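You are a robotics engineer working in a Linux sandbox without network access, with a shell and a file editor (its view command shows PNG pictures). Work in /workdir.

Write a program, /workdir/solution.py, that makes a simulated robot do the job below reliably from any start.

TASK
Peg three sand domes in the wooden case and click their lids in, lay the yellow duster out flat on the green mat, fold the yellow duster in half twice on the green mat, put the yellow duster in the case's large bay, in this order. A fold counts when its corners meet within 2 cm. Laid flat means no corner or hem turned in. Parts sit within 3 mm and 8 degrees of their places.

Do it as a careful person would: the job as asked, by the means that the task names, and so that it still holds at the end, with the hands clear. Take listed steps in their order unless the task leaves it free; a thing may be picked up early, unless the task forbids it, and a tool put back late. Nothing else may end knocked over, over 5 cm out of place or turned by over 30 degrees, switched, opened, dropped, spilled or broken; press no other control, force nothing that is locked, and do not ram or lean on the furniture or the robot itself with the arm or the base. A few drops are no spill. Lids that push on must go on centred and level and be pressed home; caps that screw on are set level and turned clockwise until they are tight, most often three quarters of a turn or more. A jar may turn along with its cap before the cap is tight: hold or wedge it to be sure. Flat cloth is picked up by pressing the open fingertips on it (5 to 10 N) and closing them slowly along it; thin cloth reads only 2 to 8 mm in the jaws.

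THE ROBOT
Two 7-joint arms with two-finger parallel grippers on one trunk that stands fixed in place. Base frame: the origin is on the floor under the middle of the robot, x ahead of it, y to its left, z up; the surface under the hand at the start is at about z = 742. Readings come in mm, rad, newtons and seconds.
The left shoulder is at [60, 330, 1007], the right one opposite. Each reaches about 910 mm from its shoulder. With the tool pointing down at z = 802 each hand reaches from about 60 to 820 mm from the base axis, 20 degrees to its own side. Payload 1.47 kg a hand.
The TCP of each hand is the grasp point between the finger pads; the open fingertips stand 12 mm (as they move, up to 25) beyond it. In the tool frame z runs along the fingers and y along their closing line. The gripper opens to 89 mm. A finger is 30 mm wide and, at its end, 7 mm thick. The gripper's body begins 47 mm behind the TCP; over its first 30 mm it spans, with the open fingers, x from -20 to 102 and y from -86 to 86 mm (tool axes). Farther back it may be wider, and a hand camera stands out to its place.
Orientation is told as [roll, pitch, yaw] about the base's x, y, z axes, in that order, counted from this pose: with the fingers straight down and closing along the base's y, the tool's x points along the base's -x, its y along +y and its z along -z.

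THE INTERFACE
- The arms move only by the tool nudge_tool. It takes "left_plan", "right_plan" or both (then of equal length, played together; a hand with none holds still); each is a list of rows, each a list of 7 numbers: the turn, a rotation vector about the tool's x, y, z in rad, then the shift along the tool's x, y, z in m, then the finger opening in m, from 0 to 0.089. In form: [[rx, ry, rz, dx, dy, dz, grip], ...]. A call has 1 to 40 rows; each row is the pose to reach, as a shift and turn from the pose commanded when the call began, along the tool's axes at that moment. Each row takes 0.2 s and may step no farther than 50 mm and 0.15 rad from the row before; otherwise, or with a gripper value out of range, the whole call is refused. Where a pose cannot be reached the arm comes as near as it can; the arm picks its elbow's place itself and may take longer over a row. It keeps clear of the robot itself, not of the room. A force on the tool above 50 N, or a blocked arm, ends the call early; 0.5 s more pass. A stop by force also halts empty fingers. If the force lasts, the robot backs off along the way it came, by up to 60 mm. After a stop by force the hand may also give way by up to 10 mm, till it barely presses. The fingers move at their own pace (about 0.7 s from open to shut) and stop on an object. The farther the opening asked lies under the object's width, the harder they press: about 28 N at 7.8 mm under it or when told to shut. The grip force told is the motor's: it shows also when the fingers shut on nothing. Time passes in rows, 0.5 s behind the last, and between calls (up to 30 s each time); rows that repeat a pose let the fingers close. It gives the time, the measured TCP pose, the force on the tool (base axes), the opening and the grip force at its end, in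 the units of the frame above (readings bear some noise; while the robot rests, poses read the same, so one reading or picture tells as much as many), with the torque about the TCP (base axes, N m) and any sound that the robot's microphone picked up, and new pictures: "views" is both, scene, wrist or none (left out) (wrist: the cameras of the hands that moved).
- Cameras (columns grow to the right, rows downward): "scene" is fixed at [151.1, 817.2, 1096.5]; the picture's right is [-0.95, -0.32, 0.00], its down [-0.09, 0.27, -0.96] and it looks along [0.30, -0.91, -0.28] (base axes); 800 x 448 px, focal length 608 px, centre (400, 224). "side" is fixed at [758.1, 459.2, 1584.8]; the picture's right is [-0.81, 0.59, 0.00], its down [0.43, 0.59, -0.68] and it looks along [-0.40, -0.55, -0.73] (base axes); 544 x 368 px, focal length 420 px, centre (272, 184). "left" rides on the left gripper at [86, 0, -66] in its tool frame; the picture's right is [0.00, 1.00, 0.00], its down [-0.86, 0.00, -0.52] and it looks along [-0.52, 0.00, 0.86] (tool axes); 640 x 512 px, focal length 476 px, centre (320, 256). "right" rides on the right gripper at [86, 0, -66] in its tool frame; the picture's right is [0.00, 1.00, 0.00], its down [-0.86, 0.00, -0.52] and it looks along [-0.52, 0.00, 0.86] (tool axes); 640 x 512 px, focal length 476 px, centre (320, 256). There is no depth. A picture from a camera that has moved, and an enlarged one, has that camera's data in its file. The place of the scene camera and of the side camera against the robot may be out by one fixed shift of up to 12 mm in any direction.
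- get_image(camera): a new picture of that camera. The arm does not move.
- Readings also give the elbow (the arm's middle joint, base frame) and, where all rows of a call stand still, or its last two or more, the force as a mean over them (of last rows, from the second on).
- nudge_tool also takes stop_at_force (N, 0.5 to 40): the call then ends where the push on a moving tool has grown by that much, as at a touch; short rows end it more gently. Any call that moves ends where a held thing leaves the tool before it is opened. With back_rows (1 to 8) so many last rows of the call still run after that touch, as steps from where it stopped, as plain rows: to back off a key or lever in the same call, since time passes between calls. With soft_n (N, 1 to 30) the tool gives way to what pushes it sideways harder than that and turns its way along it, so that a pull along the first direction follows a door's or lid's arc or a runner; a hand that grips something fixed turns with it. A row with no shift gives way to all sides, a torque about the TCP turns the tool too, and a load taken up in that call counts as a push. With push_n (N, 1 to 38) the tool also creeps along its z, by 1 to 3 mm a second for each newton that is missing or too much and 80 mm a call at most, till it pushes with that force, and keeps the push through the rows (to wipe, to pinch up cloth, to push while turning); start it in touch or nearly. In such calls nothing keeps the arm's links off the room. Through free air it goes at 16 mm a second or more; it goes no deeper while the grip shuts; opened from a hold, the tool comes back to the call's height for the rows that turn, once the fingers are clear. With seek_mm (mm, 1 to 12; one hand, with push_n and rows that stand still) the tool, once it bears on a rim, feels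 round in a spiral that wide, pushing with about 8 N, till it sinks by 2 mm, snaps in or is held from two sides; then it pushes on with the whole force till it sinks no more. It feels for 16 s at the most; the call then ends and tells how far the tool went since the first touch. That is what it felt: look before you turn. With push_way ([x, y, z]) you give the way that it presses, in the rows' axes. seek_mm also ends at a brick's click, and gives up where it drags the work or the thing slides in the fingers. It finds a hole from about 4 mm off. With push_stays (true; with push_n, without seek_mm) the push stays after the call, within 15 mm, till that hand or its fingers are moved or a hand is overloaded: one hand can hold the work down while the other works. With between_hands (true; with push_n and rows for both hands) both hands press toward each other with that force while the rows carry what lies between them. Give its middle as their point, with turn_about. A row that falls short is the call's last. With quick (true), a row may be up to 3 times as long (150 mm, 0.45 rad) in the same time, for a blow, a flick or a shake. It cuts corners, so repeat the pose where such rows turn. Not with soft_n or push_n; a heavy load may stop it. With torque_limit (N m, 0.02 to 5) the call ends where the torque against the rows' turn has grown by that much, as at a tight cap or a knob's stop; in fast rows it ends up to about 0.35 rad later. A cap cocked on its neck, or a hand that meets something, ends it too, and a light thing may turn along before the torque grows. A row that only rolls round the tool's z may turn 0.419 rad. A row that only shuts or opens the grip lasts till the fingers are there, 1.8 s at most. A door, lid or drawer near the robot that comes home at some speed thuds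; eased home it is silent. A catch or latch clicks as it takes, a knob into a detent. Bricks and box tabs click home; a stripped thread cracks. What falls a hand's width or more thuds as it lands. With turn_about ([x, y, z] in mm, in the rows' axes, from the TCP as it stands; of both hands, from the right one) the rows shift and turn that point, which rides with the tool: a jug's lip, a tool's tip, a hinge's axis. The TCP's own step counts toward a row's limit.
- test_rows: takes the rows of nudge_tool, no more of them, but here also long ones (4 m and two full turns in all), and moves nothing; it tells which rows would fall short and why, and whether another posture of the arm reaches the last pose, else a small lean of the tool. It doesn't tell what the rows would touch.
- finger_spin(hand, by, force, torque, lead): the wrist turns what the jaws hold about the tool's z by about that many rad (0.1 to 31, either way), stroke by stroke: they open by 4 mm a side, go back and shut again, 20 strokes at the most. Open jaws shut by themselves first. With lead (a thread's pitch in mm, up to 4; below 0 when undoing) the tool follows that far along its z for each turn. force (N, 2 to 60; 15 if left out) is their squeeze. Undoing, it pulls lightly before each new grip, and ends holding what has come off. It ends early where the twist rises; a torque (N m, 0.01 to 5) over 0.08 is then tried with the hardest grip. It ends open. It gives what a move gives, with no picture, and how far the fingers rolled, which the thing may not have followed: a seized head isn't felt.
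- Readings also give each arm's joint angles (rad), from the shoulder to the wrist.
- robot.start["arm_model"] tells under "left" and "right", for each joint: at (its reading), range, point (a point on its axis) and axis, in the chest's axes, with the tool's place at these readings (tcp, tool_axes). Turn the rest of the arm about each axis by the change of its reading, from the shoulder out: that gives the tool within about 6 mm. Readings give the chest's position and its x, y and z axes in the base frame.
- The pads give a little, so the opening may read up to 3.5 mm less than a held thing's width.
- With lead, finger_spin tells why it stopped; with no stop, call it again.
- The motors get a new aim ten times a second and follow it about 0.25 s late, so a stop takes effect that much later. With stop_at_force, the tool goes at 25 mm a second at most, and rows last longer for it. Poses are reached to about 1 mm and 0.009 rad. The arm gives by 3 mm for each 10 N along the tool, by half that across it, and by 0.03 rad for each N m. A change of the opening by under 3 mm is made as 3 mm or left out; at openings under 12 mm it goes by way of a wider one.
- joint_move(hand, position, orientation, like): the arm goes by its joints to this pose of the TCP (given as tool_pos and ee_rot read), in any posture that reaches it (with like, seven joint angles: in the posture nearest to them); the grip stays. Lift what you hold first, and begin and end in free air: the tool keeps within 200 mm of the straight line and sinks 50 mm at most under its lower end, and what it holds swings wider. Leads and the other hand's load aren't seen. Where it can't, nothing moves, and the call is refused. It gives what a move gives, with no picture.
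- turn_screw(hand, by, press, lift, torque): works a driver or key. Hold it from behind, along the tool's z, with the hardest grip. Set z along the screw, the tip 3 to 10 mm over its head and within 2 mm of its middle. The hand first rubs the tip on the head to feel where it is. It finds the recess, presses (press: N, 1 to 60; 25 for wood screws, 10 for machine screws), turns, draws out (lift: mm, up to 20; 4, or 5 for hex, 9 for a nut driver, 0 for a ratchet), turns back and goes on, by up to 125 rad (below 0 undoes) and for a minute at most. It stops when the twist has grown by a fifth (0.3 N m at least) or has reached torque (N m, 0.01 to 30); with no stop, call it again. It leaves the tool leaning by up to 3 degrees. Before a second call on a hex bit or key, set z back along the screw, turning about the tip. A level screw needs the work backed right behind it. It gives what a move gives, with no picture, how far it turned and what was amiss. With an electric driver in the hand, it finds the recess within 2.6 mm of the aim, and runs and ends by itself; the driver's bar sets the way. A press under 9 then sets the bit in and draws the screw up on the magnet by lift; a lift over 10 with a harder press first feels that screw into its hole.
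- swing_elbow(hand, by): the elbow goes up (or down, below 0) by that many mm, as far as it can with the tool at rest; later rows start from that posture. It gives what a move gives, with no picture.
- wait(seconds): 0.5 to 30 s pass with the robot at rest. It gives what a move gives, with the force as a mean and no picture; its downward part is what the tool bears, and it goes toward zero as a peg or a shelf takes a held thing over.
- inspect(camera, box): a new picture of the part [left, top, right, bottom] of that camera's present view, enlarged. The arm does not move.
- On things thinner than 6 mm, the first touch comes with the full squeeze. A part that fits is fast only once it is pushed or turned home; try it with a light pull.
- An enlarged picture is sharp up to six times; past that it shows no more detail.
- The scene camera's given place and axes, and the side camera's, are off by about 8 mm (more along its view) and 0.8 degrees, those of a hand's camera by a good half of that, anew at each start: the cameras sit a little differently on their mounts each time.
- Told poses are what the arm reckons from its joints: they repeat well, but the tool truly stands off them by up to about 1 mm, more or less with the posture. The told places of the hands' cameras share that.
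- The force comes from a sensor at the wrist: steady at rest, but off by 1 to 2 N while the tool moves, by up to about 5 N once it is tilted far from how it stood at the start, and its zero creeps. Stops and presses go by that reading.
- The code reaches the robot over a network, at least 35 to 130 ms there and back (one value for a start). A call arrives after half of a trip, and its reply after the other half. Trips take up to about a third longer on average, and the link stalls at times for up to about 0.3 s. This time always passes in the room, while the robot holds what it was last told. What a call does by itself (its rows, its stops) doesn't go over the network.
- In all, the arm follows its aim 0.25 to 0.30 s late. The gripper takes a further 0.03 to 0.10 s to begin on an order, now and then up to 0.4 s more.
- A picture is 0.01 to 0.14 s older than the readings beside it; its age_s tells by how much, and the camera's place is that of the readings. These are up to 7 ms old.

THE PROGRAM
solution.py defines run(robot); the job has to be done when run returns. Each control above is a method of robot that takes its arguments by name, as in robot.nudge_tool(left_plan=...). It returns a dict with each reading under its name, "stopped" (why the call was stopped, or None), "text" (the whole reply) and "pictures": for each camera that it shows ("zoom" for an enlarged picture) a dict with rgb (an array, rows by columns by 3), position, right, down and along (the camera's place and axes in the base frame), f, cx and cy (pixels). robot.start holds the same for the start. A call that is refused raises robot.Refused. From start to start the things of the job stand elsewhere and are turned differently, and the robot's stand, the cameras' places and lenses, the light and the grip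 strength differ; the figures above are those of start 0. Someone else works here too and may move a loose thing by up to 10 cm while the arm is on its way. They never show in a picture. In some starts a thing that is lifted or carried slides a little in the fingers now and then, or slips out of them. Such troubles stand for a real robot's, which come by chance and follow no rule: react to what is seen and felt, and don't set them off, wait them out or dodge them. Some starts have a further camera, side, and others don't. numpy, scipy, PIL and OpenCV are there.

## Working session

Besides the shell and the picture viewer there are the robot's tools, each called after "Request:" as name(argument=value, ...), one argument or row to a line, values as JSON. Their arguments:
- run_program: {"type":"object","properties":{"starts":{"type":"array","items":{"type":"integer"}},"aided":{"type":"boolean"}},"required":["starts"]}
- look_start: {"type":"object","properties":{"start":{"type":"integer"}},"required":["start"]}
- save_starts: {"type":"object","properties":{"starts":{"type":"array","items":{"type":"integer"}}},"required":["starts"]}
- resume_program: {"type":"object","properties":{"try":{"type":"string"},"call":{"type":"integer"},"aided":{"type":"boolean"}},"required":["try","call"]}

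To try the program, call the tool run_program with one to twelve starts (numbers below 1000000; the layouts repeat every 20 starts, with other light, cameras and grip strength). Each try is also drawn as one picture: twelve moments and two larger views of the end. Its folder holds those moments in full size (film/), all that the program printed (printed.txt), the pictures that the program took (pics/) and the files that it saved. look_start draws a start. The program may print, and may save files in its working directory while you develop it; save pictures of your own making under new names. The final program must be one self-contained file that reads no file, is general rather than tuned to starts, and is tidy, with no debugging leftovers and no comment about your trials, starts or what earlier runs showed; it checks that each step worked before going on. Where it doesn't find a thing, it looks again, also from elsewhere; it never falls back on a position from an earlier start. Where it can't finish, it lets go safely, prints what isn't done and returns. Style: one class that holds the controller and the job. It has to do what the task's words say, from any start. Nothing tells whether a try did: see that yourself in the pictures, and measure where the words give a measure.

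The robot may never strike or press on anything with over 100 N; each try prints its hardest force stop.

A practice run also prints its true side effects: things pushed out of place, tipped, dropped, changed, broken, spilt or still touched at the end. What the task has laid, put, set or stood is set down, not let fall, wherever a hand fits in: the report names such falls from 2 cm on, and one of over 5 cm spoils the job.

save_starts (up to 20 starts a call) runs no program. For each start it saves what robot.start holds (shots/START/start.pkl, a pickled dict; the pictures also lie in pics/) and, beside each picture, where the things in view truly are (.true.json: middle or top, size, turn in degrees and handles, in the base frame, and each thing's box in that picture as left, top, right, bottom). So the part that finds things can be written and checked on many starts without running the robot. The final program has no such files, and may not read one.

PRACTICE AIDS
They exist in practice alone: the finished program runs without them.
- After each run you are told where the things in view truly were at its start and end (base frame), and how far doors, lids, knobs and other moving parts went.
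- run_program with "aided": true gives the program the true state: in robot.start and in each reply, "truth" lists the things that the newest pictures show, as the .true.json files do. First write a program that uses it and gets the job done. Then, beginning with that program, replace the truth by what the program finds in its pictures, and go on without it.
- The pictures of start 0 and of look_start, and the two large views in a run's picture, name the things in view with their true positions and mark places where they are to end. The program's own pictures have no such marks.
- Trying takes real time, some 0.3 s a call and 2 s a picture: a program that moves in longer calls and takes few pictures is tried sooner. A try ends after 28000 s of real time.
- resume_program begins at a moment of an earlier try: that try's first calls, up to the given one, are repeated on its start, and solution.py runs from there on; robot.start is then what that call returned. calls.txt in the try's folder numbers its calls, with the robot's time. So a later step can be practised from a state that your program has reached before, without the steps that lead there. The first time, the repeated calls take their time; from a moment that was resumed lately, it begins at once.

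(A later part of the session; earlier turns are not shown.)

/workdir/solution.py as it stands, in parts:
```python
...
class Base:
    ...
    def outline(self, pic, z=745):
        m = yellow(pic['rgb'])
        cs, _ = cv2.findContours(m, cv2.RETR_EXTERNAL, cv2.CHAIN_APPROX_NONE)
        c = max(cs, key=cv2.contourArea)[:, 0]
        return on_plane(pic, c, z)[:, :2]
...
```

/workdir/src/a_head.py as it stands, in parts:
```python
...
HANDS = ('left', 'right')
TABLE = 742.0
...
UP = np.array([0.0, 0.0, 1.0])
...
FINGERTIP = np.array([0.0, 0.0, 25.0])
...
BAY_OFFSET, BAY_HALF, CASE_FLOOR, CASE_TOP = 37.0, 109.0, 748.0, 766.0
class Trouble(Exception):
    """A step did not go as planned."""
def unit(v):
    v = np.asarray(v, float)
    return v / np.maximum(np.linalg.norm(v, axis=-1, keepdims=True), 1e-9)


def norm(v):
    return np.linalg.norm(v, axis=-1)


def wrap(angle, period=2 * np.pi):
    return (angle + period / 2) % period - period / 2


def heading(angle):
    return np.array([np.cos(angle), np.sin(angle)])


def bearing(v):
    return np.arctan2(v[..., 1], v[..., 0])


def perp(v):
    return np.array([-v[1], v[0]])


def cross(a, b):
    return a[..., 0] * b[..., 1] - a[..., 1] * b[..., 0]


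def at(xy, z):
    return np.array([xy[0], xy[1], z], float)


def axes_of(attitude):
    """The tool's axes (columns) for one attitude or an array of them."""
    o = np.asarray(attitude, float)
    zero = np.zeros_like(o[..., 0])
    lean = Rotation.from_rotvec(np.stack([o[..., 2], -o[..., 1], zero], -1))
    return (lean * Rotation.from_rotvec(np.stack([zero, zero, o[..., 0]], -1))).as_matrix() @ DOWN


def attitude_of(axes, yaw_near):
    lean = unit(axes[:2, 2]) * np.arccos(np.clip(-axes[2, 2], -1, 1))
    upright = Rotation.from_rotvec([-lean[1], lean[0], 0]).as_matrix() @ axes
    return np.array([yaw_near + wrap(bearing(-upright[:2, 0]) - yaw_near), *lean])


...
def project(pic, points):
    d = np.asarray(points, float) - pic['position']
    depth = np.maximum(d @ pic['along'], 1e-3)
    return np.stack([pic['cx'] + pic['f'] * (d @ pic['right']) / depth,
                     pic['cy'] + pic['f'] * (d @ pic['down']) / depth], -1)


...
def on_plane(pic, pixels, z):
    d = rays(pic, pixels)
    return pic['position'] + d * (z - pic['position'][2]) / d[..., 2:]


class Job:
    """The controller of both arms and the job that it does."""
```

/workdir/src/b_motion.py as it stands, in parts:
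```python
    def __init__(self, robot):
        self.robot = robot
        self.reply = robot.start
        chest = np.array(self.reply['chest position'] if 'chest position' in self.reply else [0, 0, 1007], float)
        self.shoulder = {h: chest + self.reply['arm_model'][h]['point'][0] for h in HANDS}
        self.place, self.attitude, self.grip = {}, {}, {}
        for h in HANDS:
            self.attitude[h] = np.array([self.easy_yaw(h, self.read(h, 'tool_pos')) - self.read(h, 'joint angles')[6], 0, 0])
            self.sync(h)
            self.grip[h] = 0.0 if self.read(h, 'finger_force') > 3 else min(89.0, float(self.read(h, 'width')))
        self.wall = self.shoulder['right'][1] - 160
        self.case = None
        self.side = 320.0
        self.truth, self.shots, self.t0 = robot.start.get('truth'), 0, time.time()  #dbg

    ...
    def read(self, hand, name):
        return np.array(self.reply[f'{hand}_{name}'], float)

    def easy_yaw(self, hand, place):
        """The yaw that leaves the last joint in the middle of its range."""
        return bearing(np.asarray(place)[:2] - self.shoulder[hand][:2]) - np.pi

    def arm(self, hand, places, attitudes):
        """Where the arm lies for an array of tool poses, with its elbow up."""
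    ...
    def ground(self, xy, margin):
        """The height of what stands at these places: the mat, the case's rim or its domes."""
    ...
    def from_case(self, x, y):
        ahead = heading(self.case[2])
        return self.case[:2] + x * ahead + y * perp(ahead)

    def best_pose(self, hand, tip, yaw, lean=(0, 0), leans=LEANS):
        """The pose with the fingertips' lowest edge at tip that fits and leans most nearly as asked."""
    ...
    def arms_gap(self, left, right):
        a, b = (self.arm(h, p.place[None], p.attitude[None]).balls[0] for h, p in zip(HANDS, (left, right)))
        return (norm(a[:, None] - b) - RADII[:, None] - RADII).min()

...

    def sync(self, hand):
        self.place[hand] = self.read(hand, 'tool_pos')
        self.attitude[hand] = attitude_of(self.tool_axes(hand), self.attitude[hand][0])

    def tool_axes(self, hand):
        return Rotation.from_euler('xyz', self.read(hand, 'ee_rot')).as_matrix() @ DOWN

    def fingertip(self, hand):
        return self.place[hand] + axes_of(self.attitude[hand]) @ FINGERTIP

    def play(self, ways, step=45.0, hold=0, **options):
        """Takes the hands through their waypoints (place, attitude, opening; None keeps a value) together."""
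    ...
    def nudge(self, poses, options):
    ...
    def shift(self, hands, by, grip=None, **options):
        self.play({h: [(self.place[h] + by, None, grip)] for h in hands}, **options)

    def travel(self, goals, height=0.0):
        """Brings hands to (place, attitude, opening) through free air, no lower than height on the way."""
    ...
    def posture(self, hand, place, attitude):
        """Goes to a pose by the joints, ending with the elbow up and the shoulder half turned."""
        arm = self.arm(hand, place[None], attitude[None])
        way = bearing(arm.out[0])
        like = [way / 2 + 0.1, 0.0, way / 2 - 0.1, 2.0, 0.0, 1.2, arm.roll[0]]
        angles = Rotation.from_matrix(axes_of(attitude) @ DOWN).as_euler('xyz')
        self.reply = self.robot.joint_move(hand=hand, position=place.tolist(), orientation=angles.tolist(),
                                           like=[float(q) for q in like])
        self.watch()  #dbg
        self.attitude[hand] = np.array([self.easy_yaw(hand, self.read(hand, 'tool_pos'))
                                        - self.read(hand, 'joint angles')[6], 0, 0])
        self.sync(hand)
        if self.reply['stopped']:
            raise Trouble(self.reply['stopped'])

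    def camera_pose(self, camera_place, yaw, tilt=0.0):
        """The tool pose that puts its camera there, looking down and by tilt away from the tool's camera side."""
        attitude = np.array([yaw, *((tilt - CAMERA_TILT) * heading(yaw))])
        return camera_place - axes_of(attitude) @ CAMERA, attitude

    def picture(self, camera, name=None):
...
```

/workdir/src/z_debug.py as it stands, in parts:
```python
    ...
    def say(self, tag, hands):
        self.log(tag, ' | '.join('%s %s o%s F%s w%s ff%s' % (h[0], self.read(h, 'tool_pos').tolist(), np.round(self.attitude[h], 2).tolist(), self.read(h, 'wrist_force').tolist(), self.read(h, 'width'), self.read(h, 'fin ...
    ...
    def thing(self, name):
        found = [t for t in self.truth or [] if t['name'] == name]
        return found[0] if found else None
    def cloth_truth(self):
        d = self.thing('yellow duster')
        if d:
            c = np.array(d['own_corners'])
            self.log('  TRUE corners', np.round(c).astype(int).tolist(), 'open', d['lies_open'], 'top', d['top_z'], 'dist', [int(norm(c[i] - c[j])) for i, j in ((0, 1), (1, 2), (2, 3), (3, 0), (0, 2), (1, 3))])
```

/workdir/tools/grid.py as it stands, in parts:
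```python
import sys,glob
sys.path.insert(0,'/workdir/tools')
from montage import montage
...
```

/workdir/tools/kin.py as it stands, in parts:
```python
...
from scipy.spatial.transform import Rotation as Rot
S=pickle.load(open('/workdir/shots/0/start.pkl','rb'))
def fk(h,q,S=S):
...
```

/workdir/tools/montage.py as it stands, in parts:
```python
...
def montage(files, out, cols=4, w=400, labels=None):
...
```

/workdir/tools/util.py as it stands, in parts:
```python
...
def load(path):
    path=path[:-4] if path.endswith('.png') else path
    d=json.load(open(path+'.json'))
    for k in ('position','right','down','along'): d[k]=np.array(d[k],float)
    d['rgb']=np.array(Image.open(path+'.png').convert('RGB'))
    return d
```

```bash
cd /workdir/src && python3 - <<'E'
s=open('b_motion.py').read()
s=s.replace("""        chest = np.array(self.reply['chest position'] if 'chest position' in self.reply else [0, 0, 1007], float)
        self.shoulder = {h: chest + self.reply['arm_model'][h]['point'][0] for h in HANDS}
        self.place, self.attitude, self.grip = {}, {}, {}
        for h in HANDS:
            self.attitude[h] = np.array([self.easy_yaw(h, self.read(h, 'tool_pos')) - self.read(h, 'joint angles')[6], 0, 0])
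            self.sync(h)
""","""        model = self.reply['arm_model']
        self.shoulder = {h: np.add(self.reply['chest position'], model[h]['point'][0]) for h in HANDS}
        self.sense = {h: np.sign(model[h]['axis'][0][2]) for h in HANDS}
        self.place, self.attitude, self.grip = {}, {}, {}
        for h in HANDS:
            self.sync(h, rewind=True)
""")
s=s.replace("""    def sync(self, hand):
        self.place[hand] = self.read(hand, 'tool_pos')
        self.attitude[hand] = attitude_of(self.tool_axes(hand), self.attitude[hand][0])
""","""    def sync(self, hand, rewind=False):
        \"\"\"Takes the measured pose for the commanded one; with rewind, the yaw's whole turns come from the joints.\"\"\"
        self.place[hand] = self.read(hand, 'tool_pos')
        if rewind:
            yaw = self.easy_yaw(hand, self.place[hand]) - self.sense[hand] * self.read(hand, 'joint angles')[6]
        else:
            yaw = self.attitude[hand][0]
        self.attitude[hand] = attitude_of(self.tool_axes(hand), yaw)
""")
s=s.replace("""        way = bearing(arm.out[0])
        like = [way / 2 + 0.1, 0.0, way / 2 - 0.1, 2.0, 0.0, 1.2, arm.roll[0]]
""","""        way, sense = bearing(arm.out[0]), self.sense[hand]
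        first = 0.5 * way + 0.1 if hand == 'right' else way
        like = [sense * first, 0.0, sense * (way - first), 2.0, 0.0, 1.2, sense * arm.roll[0]]
""")
s=s.replace("""        self.attitude[hand] = np.array([self.easy_yaw(hand, self.read(hand, 'tool_pos'))
                                        - self.read(hand, 'joint angles')[6], 0, 0])
        self.sync(hand)
""","""        self.sync(hand, rewind=True)
""")
open('b_motion.py','w').write(s)
s=open('z_debug.py').read()
open('z_debug.py','w').write(s)
E
cat > c_vision.py <<'E'
    # ------------------------------------------------------------------ pictures

    @staticmethod
    def tints(pic, blur=1.0):
        """How much redder and bluer than the mat each pixel is, and its log brightness against the mat's."""
        log = np.log(cv2.GaussianBlur(pic['rgb'].astype(np.float32), (0, 0), blur) + 3)
        red, blue = log[..., 0] - log[..., 1], log[..., 2] - log[..., 1]
        lit = log[..., 1] > np.log(35)
        mat = lit & (red < np.percentile(red[lit], 4) + 0.12)
        return red - np.median(red[mat]), blue - np.median(blue[mat]), log[..., 1] - np.median(log[..., 1][mat])

    def duster_mask(self, pic):
        red, blue, _ = self.tints(pic)
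        loose = ((blue < -0.33) & (red > 0.25) & (red < 0.62 - 0.08 * blue)).astype(np.uint8)
        loose = cv2.morphologyEx(loose, cv2.MORPH_OPEN, np.ones((2, 2), np.uint8), anchor=(0, 0))
        count, labels = cv2.connectedComponents(loose)
        deep = np.bincount(labels[(blue < -0.65) & (loose > 0)], minlength=count)
        if deep.max() < 300:
            return None
        mask = (labels == deep.argmax()).astype(np.uint8)
        return cv2.morphologyEx(mask, cv2.MORPH_CLOSE, np.ones((3, 3), np.uint8))

    def duster_shape(self, pic, z=TABLE + 2):
        """The duster's outline seen from above, in steps of 2 mm anticlockwise, with its tips."""
        mask = self.duster_mask(pic)
        if mask is None:
            return None
        pixels = max(cv2.findContours(mask, cv2.RETR_EXTERNAL, cv2.CHAIN_APPROX_NONE)[0], key=cv2.contourArea)[:, 0]
        points = on_plane(pic, pixels, z)[:, :2]
        points = sum(np.roll(points, k, 0) for k in (-1, 0, 1)) / 3
        area = cv2.contourArea(points.astype(np.float32), True)
        ring = np.r_[points, points[:1]][::1 if area > 0 else -1]
        run = np.r_[0, np.cumsum(norm(np.diff(ring, axis=0)))]
        line = np.stack([np.interp(np.arange(0, run[-1] - 1, 2.0), run, ring[:, k]) for k in (0, 1)], 1)
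        cut = ~self.in_view(pic, pixels)
        return SimpleNamespace(line=line, area=abs(area), centre=line.mean(0), tips=self.tips(line),
                               cut=points[cut].mean(0) if cut.sum() > 3 else None)

    @staticmethod
    def in_view(pic, pixels):
        """Which pixels of a hand camera lie clear of the picture's border and of the open fingers."""
        height, width = pic['rgb'].shape[:2]
        u, v = pixels[..., 0], pixels[..., 1]
        x, y = abs(u - pic['cx']) / pic['f'], (v - pic['cy']) / pic['f']
        return (u > 1) & (v > 1) & (u < width - 2) & (v < height - 2) & ~((y > 0.21) & (x > 0.37))

    @staticmethod
    def tips(line):
        """The outline's sharp bends, each with its two straight edges and how well it passes for a real corner."""
        count = len(line)
        before, after = np.roll(line, 14, 0) - line, np.roll(line, -14, 0) - line
        angles = np.arctan2(cross(after, before), (before * after).sum(1)) % (2 * np.pi)
        least = np.min([np.roll(angles, k) for k in range(-8, 9)], 0)
        found = []
        for i in np.flatnonzero((angles < 2.4) & (angles <= least)):
            edges = []
            for way in (1, -1):
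                points = line[(i + way * np.arange(3, min(170, count // 2))) % count]
                n = 8
                while n < len(points) and abs(cross(points[:n] - points[0], unit(points[n] - points[0]))).max() < 2.5 + 0.02 * n:
                    n += 1
                near = points[:max(8, min(n - 4, 35))]
                along = np.linalg.svd(near - near.mean(0))[2][0]
                edges.append(SimpleNamespace(through=near.mean(0), length=2.0 * n + 4, points=points,
                                             along=along * np.sign(along @ (near[-1] - near[0]))))
            a, b = edges
            angle = np.arctan2(cross(a.along, b.along), a.along @ b.along) % (2 * np.pi)
            corner = line[i]
            if abs(angle - np.pi / 2) < 0.7:
                corner = a.through + a.along * cross(b.through - a.through, b.along) / cross(a.along, b.along)
            blunt = norm(line - corner).min()
            real = (np.exp(-((angle - np.pi / 2) / 0.22) ** 2 - (max(blunt - 3, 0) / 4) ** 2)
                    * min(1, min(a.length, b.length) / 60))
            found.append(SimpleNamespace(index=i, point=line[i], corner=corner, angle=angles[i], edges=edges, real=real,
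                                         blunt=blunt, inward=unit(unit(before[i]) + unit(after[i]))))
        return found

    def square_of(self, shape):
        """The four-sided figure that the outline follows: its corners, and how far the outline leaves it."""
        corners = cv2.boxPoints(cv2.minAreaRect(shape.line.astype(np.float32))).astype(float)
        corners = corners[::1 if cross(corners[1] - corners[0], corners[2] - corners[1]) > 0 else -1]
        for _ in range(2):
            along = unit(np.roll(corners, -1, 0) - corners)
            inside = cross(along, shape.line[:, None] - corners)
            sides = []
            for k in range(4):
                points = shape.line[abs(inside).argmin(1) == k]
                if len(points) < 20:
                    return None
                x = cv2.fitLine(points.astype(np.float32), cv2.DIST_HUBER, 0, 0.01, 0.01)[:, 0].astype(float)
                sides.append((x[2:], x[:2]))
            if any(abs(cross(sides[k - 1][1], sides[k][1])) < 0.5 for k in range(4)):
                return None
            corners = np.array([p + u * cross(q - p, v) / cross(u, v) for (p, u), (q, v) in zip(sides, np.roll(sides, 1, 0))])
        inside = cross(unit(np.roll(corners, -1, 0) - corners), shape.line[:, None] - corners)
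        return SimpleNamespace(corners=corners, centre=corners.mean(0), sides=norm(np.roll(corners, -1, 0) - corners),
                               wavy=abs(inside).min(1).max(), blunt=norm(shape.line[:, None] - corners).min(0),
                               skew=abs(norm(corners[0] - corners[2]) - norm(corners[1] - corners[3])))

E
cat > e_cloth.py <<'E'
    # ------------------------------------------------------------------ the duster: looking and pinching

    def rest_pose(self, hand):
        side = 1 if hand == 'left' else -1
        place = np.array([480.0, self.case[1] + 200 if side > 0 else max(self.wall + 230, self.case[1] - 400), 1040.0])
        return place, np.array([self.easy_yaw(hand, place), 0, 0]), 89

    def find_duster(self, name='top'):
        """Looks down on the mat beside the case, and again from elsewhere until the whole duster shows."""
        over = np.array([self.near_x + 190, self.case[1] - 350])
        for attempt in range(5):
            place, attitude = self.camera_pose(at(over, TABLE + 545), -1.5 * np.pi)
            pose = self.best_pose('right', place + axes_of(attitude) @ FINGERTIP, attitude[0], attitude[1:])
            goals = {'left': self.rest_pose('left'), 'right': (pose.place, pose.attitude, 89)}
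            self.travel(goals, 860)
            joints = self.read('right', 'joint angles')
            if abs(joints[0] - joints[2] - 0.2) > 0.5:
                self.posture('right', pose.place, pose.attitude)
            shape = self.duster_shape(self.picture('right', name))
            self.cloth_truth()  #dbg
            if shape is not None and shape.cut is None:
                return shape
            self.log('look again', None if shape is None else shape.cut)  #dbg
            aim = shape.cut if shape is not None else self.case[:2] + [100 * attempt - 100, -100]
            over = over + unit(aim - over) * 90
        raise Trouble('the duster is not to be seen whole')

    def pinch_poses(self, hand, spot, floor=TABLE):
        """The ways in which a hand can stand on a spot with its fingers' faces along the spot's ridge."""
        found = []
        easy = self.easy_yaw(hand, spot.xy)
        for half_turn, off in itertools.product((0, 1, -1), (0, 0.25, -0.25, 0.5, -0.5, 0.8, -0.8)):
            if abs(off) <= spot.play:
                yaw = easy + wrap(spot.ridge - easy, np.pi) + half_turn * np.pi + off
                pose = self.best_pose(hand, at(spot.xy, floor), yaw, spot.lean * heading(spot.ridge + off),
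                                      np.outer(np.arange(-12, 16) * -0.05, heading(yaw)))
                pose.cost = 2 * pose.cost + abs(off) + 0.15 * abs(yaw - easy)
                if pose.lack < 6:
                    found.append(pose)
        return sorted(found, key=lambda pose: pose.cost)[:5]

    @staticmethod
    def spot(xy, ridge, opening=26, towards=None, play=0.0, lean=0.0):
        """A place to pinch. With towards, the finger on that side stays put while the other closes."""
        return SimpleNamespace(xy=xy, ridge=ridge, opening=opening, towards=towards, play=play, lean=lean)

    def pinch(self, spots, poses, clear=45, force=6):
        """Presses the open fingertips on the cloth, shuts them slowly and lifts; gives the thickness held."""
        hands = list(spots)
        self.travel({h: (poses[h].place + UP * clear, poses[h].attitude, spots[h].opening) for h in hands}, 850)
        self.play({h: [(poses[h].place + UP * 6, None, None)] for h in hands}, step=25)
        self.shift(hands, 0, push_n=force, hold=3)
        self.say('press', hands)  #dbg
        ways = {}
        for h, spot in spots.items():
            y = axes_of(self.attitude[h])[:, 1]
            spot.side = 0 if spot.towards is None else np.sign(y[:2] @ spot.towards)
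            ways[h] = [(self.place[h] + spot.side * y * (spot.opening - w) / 2, None, w)
                       for w in (*np.linspace(spot.opening, 13, 4)[1:], 0)]
        if self.mode['close'] == 'push':  #dbg
            self.play({h: w[:-1] for h, w in ways.items()}, push_n=force)  #dbg
            ways = {h: w[-1:] for h, w in ways.items()}  #dbg
        self.nudge({h: [(p, self.attitude[h], float(w)) for p, _, w in way + way[-1:]] for h, way in ways.items()}, {})
        self.say('shut', hands)  #dbg
        for _ in range(3):
            if all(self.read(h, 'finger_force') > 12 for h in hands):
                break
            self.shift(hands, UP * 1.0, hold=1)
            self.say('reshut', hands)  #dbg
        self.shift(hands, UP * 25, step=13)
        self.say('lifted', hands)  #dbg
        return {h: float(self.read(h, 'width')) for h in hands}

    def release(self, spots, smooth=False):
        """Opens the fingers where they stand; with smooth they press and spread the pinched ridge out again."""
        hands = list(spots)
        if smooth:
            self.shift(hands, 0, push_n=3, hold=3)
            self.say('pressrel', hands)  #dbg
        ways = {}
        for h, spot in spots.items():
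            y = -spot.side * axes_of(self.attitude[h])[:, 1] * smooth
            ways[h] = [(self.place[h] + y * w / 2, None, w) for w in (14, spot.opening + 2)]
        self.play(ways, hold=1)
        self.shift(hands, UP * 45, step=15)

    def let_go(self):
        """Lowers whatever the hands hold to the mat, opens them and lifts them clear."""
        for h in HANDS:
            if self.grip[h] < 5:
                if self.read(h, 'width') > 0.4:
                    tip = self.fingertip(h)
                    pose = self.best_pose(h, at(tip, self.ground(tip[:2], 25) + 12), self.attitude[h][0])
                    self.play({h: [(pose.place, pose.attitude, None)]}, step=35)
                self.shift([h], 0, grip=30, hold=1)
                self.shift([h], UP * 45, step=25)

    # ------------------------------------------------------------------ the duster: laying

    def clear_of_case(self, xy, margin=28):
        return self.ground(np.asarray(xy), margin) == TABLE

    def lay_by_one(self, spot):
        """Hangs the duster from one spot and drags it out on the mat, so that a corner trails on the left."""
        start, end = np.array([self.near_x + 50, self.left_y - 20]), np.array([self.near_x + 290, self.left_y - 385])
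        best = None
        for pose in self.pinch_poses('right', spot) if self.clear_of_case(spot.xy) else []:
            yaw = pose.attitude[0]
            turn = np.clip(self.easy_yaw('right', end) - yaw, -1, 1)
            way = [self.best_pose('right', tip, yaw + turn * s) for s, tip in
                   ((0.2, at(spot.xy, TABLE + 230)), (1, at(start, TABLE + 455)),
                    (1, at((start + end) / 2, TABLE + 230)), (1, at(end, TABLE + 8)))]
            cost = pose.cost + sum(p.cost for p in way) / 4
            if max(p.lack for p in way) < 15 and (best is None or cost < best[0]):
                best = cost, pose, way
        if best is None:
            return False
        _, pose, way = best
        if self.pinch({'right': spot}, {'right': pose}, clear=90)['right'] < 0.4:
            raise Trouble('the pinch missed')
        self.play({'right': [(p.place, p.attitude, None) for p in way[:2]]}, hold=2)
        self.say('hang', ['right'])  #dbg
        self.play({'right': [(p.place, p.attitude, None) for p in way[2:]]}, step=38)
        self.say('laid', ['right'])  #dbg
        self.release({'right': spot})
        return True

    def pair_way(self, yaws, stations, span, lean):
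        """Both hands' poses at stations (middle, direction from right to left, height, turn from the pinch)."""
        way = {}
        for h, sign in zip(HANDS, (1, -1)):
            if h in yaws:
                way[h] = [self.best_pose(h, at(middle + sign * heading(angle) * span / 2, z), yaws[h] + turn,
                                         -sign * lean * heading(angle)) for middle, angle, z, turn in stations]
        return way

    def plan_pair(self, spots, lay):
        """Chooses how two hands pinch their spots so that both can follow the whole lay; None if they cannot."""
        line = spots['left'].xy - spots['right'].xy
        choices = {}
        for h in HANDS:
            choices[h] = []
            for pose in self.pinch_poses(h, spots[h]) if self.clear_of_case(spots[h].xy, 20) else []:
                way = self.pair_way({h: pose.attitude[0]}, self.stations(spots, lay, norm(line))[0], norm(line), lay.lean)[h]
                span = max(norm(line), lay.longest - 15)
                way += self.pair_way({h: pose.attitude[0]}, self.stations(spots, lay, span)[1], span, lay.lean)[h]
                if max(p.lack for p in way) < 15:
                    choices[h].append((pose.cost + np.mean([p.cost for p in way]), [pose] + way))
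        best = None
        for (left_cost, left), (right_cost, right) in itertools.product(*choices.values()):
            gap = min(self.arms_gap(a, b) for a, b in zip(left, right))
            cost = left_cost + right_cost + max(20 - gap, 0) / 20
            if gap > -10 and (best is None or cost < best.cost):
                best = SimpleNamespace(cost=cost, gap=gap, spots=spots, lay=lay, poses={'left': left[0], 'right': right[0]})
        return best

    @staticmethod
    def stations(spots, lay, span):
        """The stations from the pinch up to where the cloth hangs, and from there down to where it lies."""
        middle, angle = (spots['left'].xy + spots['right'].xy) / 2, bearing(spots['left'].xy - spots['right'].xy)
        turn = wrap(lay.angle - angle)
        end = lay.middle - heading(lay.angle) * (span / 2 if lay.from_left else 0)
        hang = end - lay.drag * (lay.length + 30)
        top = lay.floor + lay.length + 22
        up = [(middle + (hang - middle) * s ** 2, angle + turn * s, TABLE + 25 + (top - TABLE - 25) * min(1, 1.35 * s), turn * s)
              for s in (0.25, 0.5, 0.75, 1)]
        down = [(hang + (end - hang) * s, angle + turn, lay.floor + height, turn) for s, height in
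                ((0, lay.length + 22), (0.33, lay.length * 0.7), (0.66, lay.length * 0.36), (0.93, 20), (1, 3))]
        return up, down

    @staticmethod
    def lay(middle, angle, drag, length, longest=0.0, from_left=False, floor=TABLE, lean=0.0):
        """Where a two-handed lay ends, the way it is dragged, and the length that hangs below the hands."""
        return SimpleNamespace(middle=np.asarray(middle, float), angle=angle, drag=np.asarray(drag, float), length=length,
                               longest=longest, from_left=from_left, floor=floor, lean=lean)

    def lay_by_two(self, plan, layers=1, smooth=False, slack=0.0):
        """Pinches, hangs the duster taut between the hands and drags it down onto its place."""
        spots, lay = plan.spots, plan.lay
        self.log('plan cost %.2f gap %.0f' % (plan.cost, plan.gap))  #dbg
        held = self.pinch(spots, plan.poses, force=self.mode['force'] if layers > 1 else 6)
        if min(held.values()) < 0.4:
            raise Trouble('a pinch missed')
        yaws = {h: plan.poses[h].attitude[0] for h in HANDS}
        span = norm(self.fingertip('left') - self.fingertip('right')) - slack

        def follow(stations, **options):
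            way = self.pair_way(yaws, stations, span, lay.lean)
            self.play({h: [(p.place, p.attitude, None) for p in way[h]] for h in HANDS}, **options)

        follow(self.stations(spots, lay, max(span, lay.longest - 40))[0], step=40, hold=1)
        self.say('up', HANDS)  #dbg
        if min(self.read(h, 'width') for h in HANDS) < 0.4:
            raise Trouble('the duster slipped')
        if lay.longest > span:
            out = at(heading(lay.angle), 0) * (lay.longest - span) / 2
            self.play({'left': [(self.place['left'] + out, None, None)],
                       'right': [(self.place['right'] - out, None, None)]}, stop_at_force=2.5)
            self.say('taut from %.0f to %.0f' % (span, norm(self.fingertip('left') - self.fingertip('right'))), HANDS)  #dbg
            span = max(span, norm(self.fingertip('left') - self.fingertip('right')) - 8)
        down = self.stations(spots, lay, span)[1]
        follow(down[:1], hold=2)
        if self.mode['film']: self.picture('scene', 'hang'); self.cloth_truth()  #dbg
        follow(down[1:], step=32)
        self.say('laid', HANDS)  #dbg
        self.release(spots, smooth)

    def both_ways(self, a, b):
        """The two points as (left hand's, right hand's), the likelier order first."""
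        middle = (a.point + b.point) / 2
        across = perp(sum(unit(middle - self.shoulder[h][:2]) for h in HANDS))
        return [(a, b), (b, a)][::1 if (a.point - b.point) @ across > 0 else -1]

    def plan_hem(self, shape):
        """A lay by two neighbouring corners, if a whole hem lies on the outline."""
        found = []
        for a, b in itertools.permutations(shape.tips, 2):
            between = np.roll(shape.line, -a.index, 0)[:(b.index - a.index) % len(shape.line)]
            chord = norm(b.point - a.point)
            if 0.8 * self.side < chord < 1.08 * self.side and 2 * len(between) < 1.25 * self.side:
                bow = abs(cross(between - a.point, unit(b.point - a.point))).max()
                score = (2 * max(a.real, b.real) + min(a.real, b.real) - bow / 35 - (a.blunt + b.blunt) / 60
                         - max(0.96 * self.side - chord, 0) / 50)
                found.append((score, a, b))
        for score, a, b in sorted(found, key=lambda f: -f[0]):
            self.log('hem', np.round(a.point), np.round(b.point), round(score, 2))  #dbg
            inward = perp(unit(b.point - a.point))
            for left, right in self.both_ways(a, b) if score > 0.3 else []:
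                across = unit(left.point - right.point)
                spots = {'left': self.corner_spot(left, -across, inward), 'right': self.corner_spot(right, across, inward)}
                away = np.sign(inward @ perp(across))
                x = self.near_x + (self.side - 10 if away > 0 else 10)
                longest = norm(spots['left'].xy - spots['right'].xy) + 20
                plan = self.plan_pair(spots, self.lay([x, self.left_y - self.side / 2], np.pi / 2, [away, 0], self.side, longest))
                if plan:
                    return plan
        return None

    def corner_spot(self, tip, along, inward):
        if tip.real < 0.5:
            return self.spot(tip.point + unit(tip.inward + inward + along) * 26, bearing(inward), play=0.5)
        corner = tip.corner
        if self.mode['hem'] == 'B':  #dbg
            return self.spot(corner + along * 16 + inward * 4, bearing(along), 26, inward, play=0.25)  #dbg
        if self.mode['hem'] == 'C':  #dbg
            return self.spot(corner + along * 16 + inward * 16, bearing(along), 22, inward, play=0.25)  #dbg
        return self.spot(corner + along * 20 + inward * 2, bearing(inward), 24, along, play=0.25)

    def plan_ends(self, shape):
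        """A lay by the trailing corner of a dragged duster and by its other end."""
        drag = unit([240, -365])
        first = min(shape.tips, key=lambda t: t.point @ drag - 60 * t.real)
        last = max(shape.tips, key=lambda t: norm(t.point - first.point))
        skew = abs(cross(first.inward, unit(last.point - first.point)))
        self.log('ends', np.round(first.point), np.round(last.point), 'real %.2f skew %.0f' % (first.real, np.degrees(skew)))  #dbg
        for left, right in self.both_ways(first, last):
            across = unit(left.point - right.point)
            spots = {h: self.spot(t.point + unit(t.inward + s * across) * 22, bearing(across), play=0.8)
                     for h, t, s in (('left', left, -1), ('right', right, 1))}
            plan = self.plan_pair(spots, self.lay([self.near_x + 10, self.left_y - 10], np.pi / 2, [-1, 0], 0.92 * self.side,
                                                  1.35 * self.side, from_left=True))
            if plan:
                plan.even = first.real > 0.6 and skew < 0.1 and max(e.length for e in first.edges) > 80
                return plan
        return None

    def single_spots(self, shape):
        """Spots to hang the duster from, best first: on a hem near a real corner, then at the outline's tips."""
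        for tip in sorted(shape.tips, key=lambda t: -t.real):
            for edge in sorted(tip.edges, key=lambda e: -e.length):
                if tip.real > 0.6 and edge.length > 80:
                    inward = unit(tip.inward - edge.along * (tip.inward @ edge.along))
                    xy = edge.points[int(min(edge.length - 24, 110) / 2) - 3] + 10 * inward
                    yield self.spot(xy, bearing(inward), play=0.8), True
        for tip in sorted(shape.tips, key=lambda t: -norm(t.point - shape.centre) * self.random.uniform(0.6, 1)):
            yield self.spot(tip.point + tip.inward * 20, bearing(tip.inward), 30, play=0.8), False
        for point in sorted(shape.line[::15], key=lambda p: norm(p - [450, self.left_y - 150])):
            inward = unit(shape.centre - point)
            yield self.spot(point + inward * 20, bearing(inward), 30, play=0.8), False

    def lies_flat(self, shape):
        square = self.square_of(shape)
        if square is None:
            return None
        self.log('square sides', np.round(square.sides), 'wavy %.1f skew %.1f' % (square.wavy, square.skew), 'blunt', np.round(square.blunt, 1))  #dbg
        good = (square.sides.min() > 270 and np.ptp(square.sides) < 14 and square.wavy < 9 and square.blunt.max() < 11
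                and square.skew < 16)
        return square if good else None

    def flatten(self):
        last, area = None, 0.0
        for _ in range(self.mode['rounds']):
            try:
                shape = self.find_duster()
                self.log('ROUND after', last, 'area', round(shape.area), [(*np.round(t.point).astype(int).tolist(), round(t.real, 2)) for t in shape.tips if t.real > 0.2])  #dbg
                square = self.lies_flat(shape)
                if square is not None:
                    return square
                stuck = last == 'hem' and shape.area < min(1.12 * area, 0.72 * self.side ** 2)
                area, before, last = shape.area, last, None
                plan = None if stuck else self.plan_hem(shape)
                if plan:
                    self.lay_by_two(plan, smooth=self.mode['smooth'], slack=4)
                    last = 'hem'
                    continue
                plan = self.plan_ends(shape) if before in ('tip', 'side') else None
                if plan and not (plan.even and before == 'tip'):
                    self.lay_by_two(plan, slack=25)
                    last = 'ends'
                    continue
                for spot, on_hem in self.single_spots(shape):
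                    if not (stuck and on_hem) and self.lay_by_one(spot):
                        last = 'side' if on_hem else 'tip'
                        break
            except Trouble as trouble:
                self.log('TROUBLE', trouble)  #dbg
                self.let_go()
        return None

    # ------------------------------------------------------------------ the duster: folding and stowing

    def middle_spots(self, square, k, lean=0.0, inset=18):
        """Spots at the ends of the line that halves sides k and k + 2."""
        c = np.roll(square.corners, -k, 0)
        ends = [SimpleNamespace(point=p) for p in ((c[0] + c[1]) / 2, (c[2] + c[3]) / 2)]
        left, right = self.both_ways(*ends)[0]
        across = unit(left.point - right.point)
        return {'left': self.spot(left.point - across * inset, bearing(across), self.mode['open'], lean=-lean),
                'right': self.spot(right.point + across * inset, bearing(across), self.mode['open'], lean=lean)}

    def first_fold(self, square):
        plans = []
        for k, angle in itertools.product((0, 1), (2.45, 2.3)):
            drag = -perp(heading(angle))
            middle = np.array([self.near_x + 170, self.left_y - 185]) + drag * self.side / 4
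            spots = self.middle_spots(square, k)
            plans.append(self.plan_pair(spots, self.lay(middle, angle, drag, self.side / 2)))
        plan = min(filter(None, plans), key=lambda p: p.cost, default=None)
        if plan is None:
            raise Trouble('the first fold is out of reach')
        self.lay_by_two(plan, slack=1)

    def second_fold(self, strip):
        spots = self.middle_spots(strip, int(strip.sides[1] + strip.sides[3] > strip.sides[0] + strip.sides[2]), 0.08)
        middle = np.array([self.near_x + 60, self.left_y - 110])
        plan = self.plan_pair(spots, self.lay(middle, np.pi / 2 - 0.25, -heading(-0.25), self.side / 2, lean=0.15))
        if plan is None:
            raise Trouble('the second fold is out of reach')
        self.lay_by_two(plan, layers=2, slack=1)
        return plan.lay.drag

    def stow(self, pad, spine):
        k = int(np.argmax((pad.corners + np.roll(pad.corners, -1, 0)) @ spine))
        ends = [SimpleNamespace(point=p) for p in np.roll(pad.corners, -k, 0)[:2]]
        inward = perp(unit(ends[1].point - ends[0].point))
        left, right = self.both_ways(*ends)[0]
        across = unit(left.point - right.point)
        depth, opening, towards = self.mode['stow']
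        spots = {h: self.spot(end.point - s * across * 18 + inward * depth, bearing(across), opening, None if not towards else towards * inward, lean=-0.08 * s)
                 for h, end, s in (('left', left, 1), ('right', right, -1))}
        ahead = heading(self.case[2])
        plan = self.plan_pair(spots, self.lay(self.from_case(BAY_OFFSET + self.side / 4 - 10, 0), self.case[2] + np.pi / 2, ahead,
                                              self.side / 2, floor=CASE_FLOOR + 4, lean=0.12))
        if plan is None:
            raise Trouble('the bay is out of reach')
        self.lay_by_two(plan, layers=4, slack=1)

E
cat > x_cloth.py <<'E'
    def cloth_test(self):
        c = self.thing('wooden case')['centre']
        self.case = np.array([c[0], c[1], 0.0]); self.wall = c[1] - 690
        self.near_x = max(c[0] - 191 + 25, 310); self.left_y = c[1] - 145
        seed = int(self.read('right', 'tool_pos').sum() * 10)
        self.random = np.random.default_rng(seed)
        pick = lambda *v: v[self.random.integers(len(v))]
        self.mode = dict(close=pick('push', 'plain'), hem=pick('A', 'A', 'B', 'C'), smooth=pick(True, False), film=True, rounds=8, open=pick(22, 28), force=pick(6, 10),
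                         stow=pick((8, 30, 1), (8, 30, 0), (22, 30, 0)))
        self.log(self.mode)
        self.posture('left', *self.rest_pose('left')[:2])
        self.posture('right', *self.camera_pose(at([self.near_x + 190, c[1] - 350], TABLE + 545), -1.5 * np.pi))
        square = self.flatten()
        if square is None: return self.log('NOT FLAT')
        self.log('FLAT'); self.side = square.sides.mean()
        try:
            self.first_fold(square)
            shape = self.find_duster('fold1'); self.lies_flat(shape)
            spine = self.second_fold(self.square_of(shape))
            shape = self.find_duster('fold2'); self.lies_flat(shape)
            self.stow(self.square_of(shape), spine)
            self.travel({'left': self.rest_pose('left'), 'right': (*self.camera_pose(at([c[0] + 37, c[1] - 60], TABLE + 450), -1.5 * np.pi), 89)}, 860)
            self.picture('right', 'stowed'); self.cloth_truth()
        except Trouble as t:
            self.log('TROUBLE', t); self.let_go()


def run(robot):
    import traceback, io, contextlib
    job = Job(robot)
    with open('log.txt', 'w') as f, contextlib.redirect_stdout(f):
        try:
            job.cloth_test()
        except Exception:
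            print(traceback.format_exc())
    lines = open('log.txt').read().split('\n')
    print(' '.join(l.split()[1] + ':' + l.split()[3] if 'ROUND' in l else l[7:50] for l in lines if any(k in l for k in ('ROUND', 'FLAT', 'TROUBLE', 'STOPPED', 'ELBOW')) and 'force' not in l)[-420:].replace('ROUND:', ''), lines[-2][:150], 'real %.0f' % (time.time() - job.t0))
E
cd /workdir; cat > tools/build.sh <<'E'
#!/bin/bash
# build.sh experiment-file
cd /workdir/src; cat a_head.py b_motion.py c_vision.py $(ls d_*.py 2>/dev/null) e_cloth.py z_debug.py $1 > ../solution.py; python3 -c "import ast;ast.parse(open('/workdir/solution.py').read())"
E
chmod +x tools/build.sh; tools/build.sh x_cloth.py; cat > tmp/t1.py <<'E'
import sys,glob,pickle; sys.path[:0]=['/workdir','/workdir/tools']
from solution import *; from util import load; from kin import fk; from montage import montage
class R: pass
r=R(); r.start=pickle.load(open('/workdir/shots/0/start.pkl','rb'))
j=Job(r); print(j.sense,j.attitude)
rng=np.random.default_rng(0)
for h in HANDS:
  for k in range(5):
    q=np.array([rng.uniform(-.3,.8),rng.uniform(-.4,.9),0,rng.uniform(1.3,2.3),rng.uniform(-.6,.6),rng.uniform(.4,1.5),rng.uniform(-2,2)])
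    p,ax,T=fk(h,q); o=attitude_of(T,j.easy_yaw(h,p[-1])-j.sense[h]*q[6])
    a=j.arm(h,p[-1][None],o[None]); print(h,np.round(o,2),np.round(a.wrist[0]-p[4]),np.round(a.elbow[0]-p[3]),np.round([a.bend[0],q[5],a.roll[0]*j.sense[h],q[6]],2))
ims=[]
for f in sorted(glob.glob('/workdir/runs/006*/p*top*.png'))[:40:2]:
    pic=load(f); s=j.duster_shape(pic); im=pic['rgb'].copy()
    if s is not None:
        cv2.polylines(im,[project(pic,np.c_[s.line,np.full(len(s.line),744)]).round().astype(np.int32)],True,(255,0,0) if s.cut is None else (0,0,255),1)
        for t in s.tips:
            u=project(pic,at(t.point,744)).astype(int); cv2.circle(im,tuple(map(int,u)),4,(255,255,255),1); cv2.putText(im,'%.1f'%t.real,tuple(map(int,u+5)),0,0.5,(255,255,255))
    ims.append(Image.fromarray(im[:420]))
montage(ims,'/workdir/tmp/a.png',4,480)
E
python3 tmp/t1.py
```

```text
{'left': np.float64(-1.0), 'right': np.float64(1.0)} {'left': array([-6.28318531,  0.        ,  0.        ]), 'right': array([0.   , 0.   , 0.002])}
left [-1.89  0.73  0.33] [0. 1. 0.] [ 0. -0. -0.] [1.25 1.29 1.66 1.65]
left [-5.21 -0.62 -0.32] [ 0.  1. -0.] [-0.  0. -0.] [ 1.26  1.3  -1.98 -1.99]
left [-3.68  0.33  0.23] [-0. -0.  0.] [-0. -0. -0.] [1.33 1.35 0.16 0.17]
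left [-2.66  0.55  0.41] [-0.  0.  0.] [ 0. -0. -0.] [1.1  1.14 0.59 0.59]
left [-2.57 -0.48 -0.38] [ 0.  1. -0.] [-0.  0. -0.] [1.09 1.15 0.61 0.6 ]
right [-2.    0.46  0.49] [-0. -0.  0.] [-0. -0. -0.] [ 0.96  0.98 -0.76 -0.76]
right [-2.04 -0.8  -0.36] [0. 0. 0.] [-0.  0.  0.] [ 1.02  1.03 -0.71 -0.71]
right [-3.54  0.64  0.56] [-0. -0.  0.] [-0. -0. -0.] [0.6  0.65 0.5  0.49]
right [-1.35 -1.   -0.16] [0. 0. 0.] [-0.  0.  0.] [ 1.36  1.36 -1.77 -1.77]
right [-1.45  0.94  0.32] [-0.  1.  0.] [-0. -0. -0.] [ 0.62  0.65 -1.81 -1.79]
```

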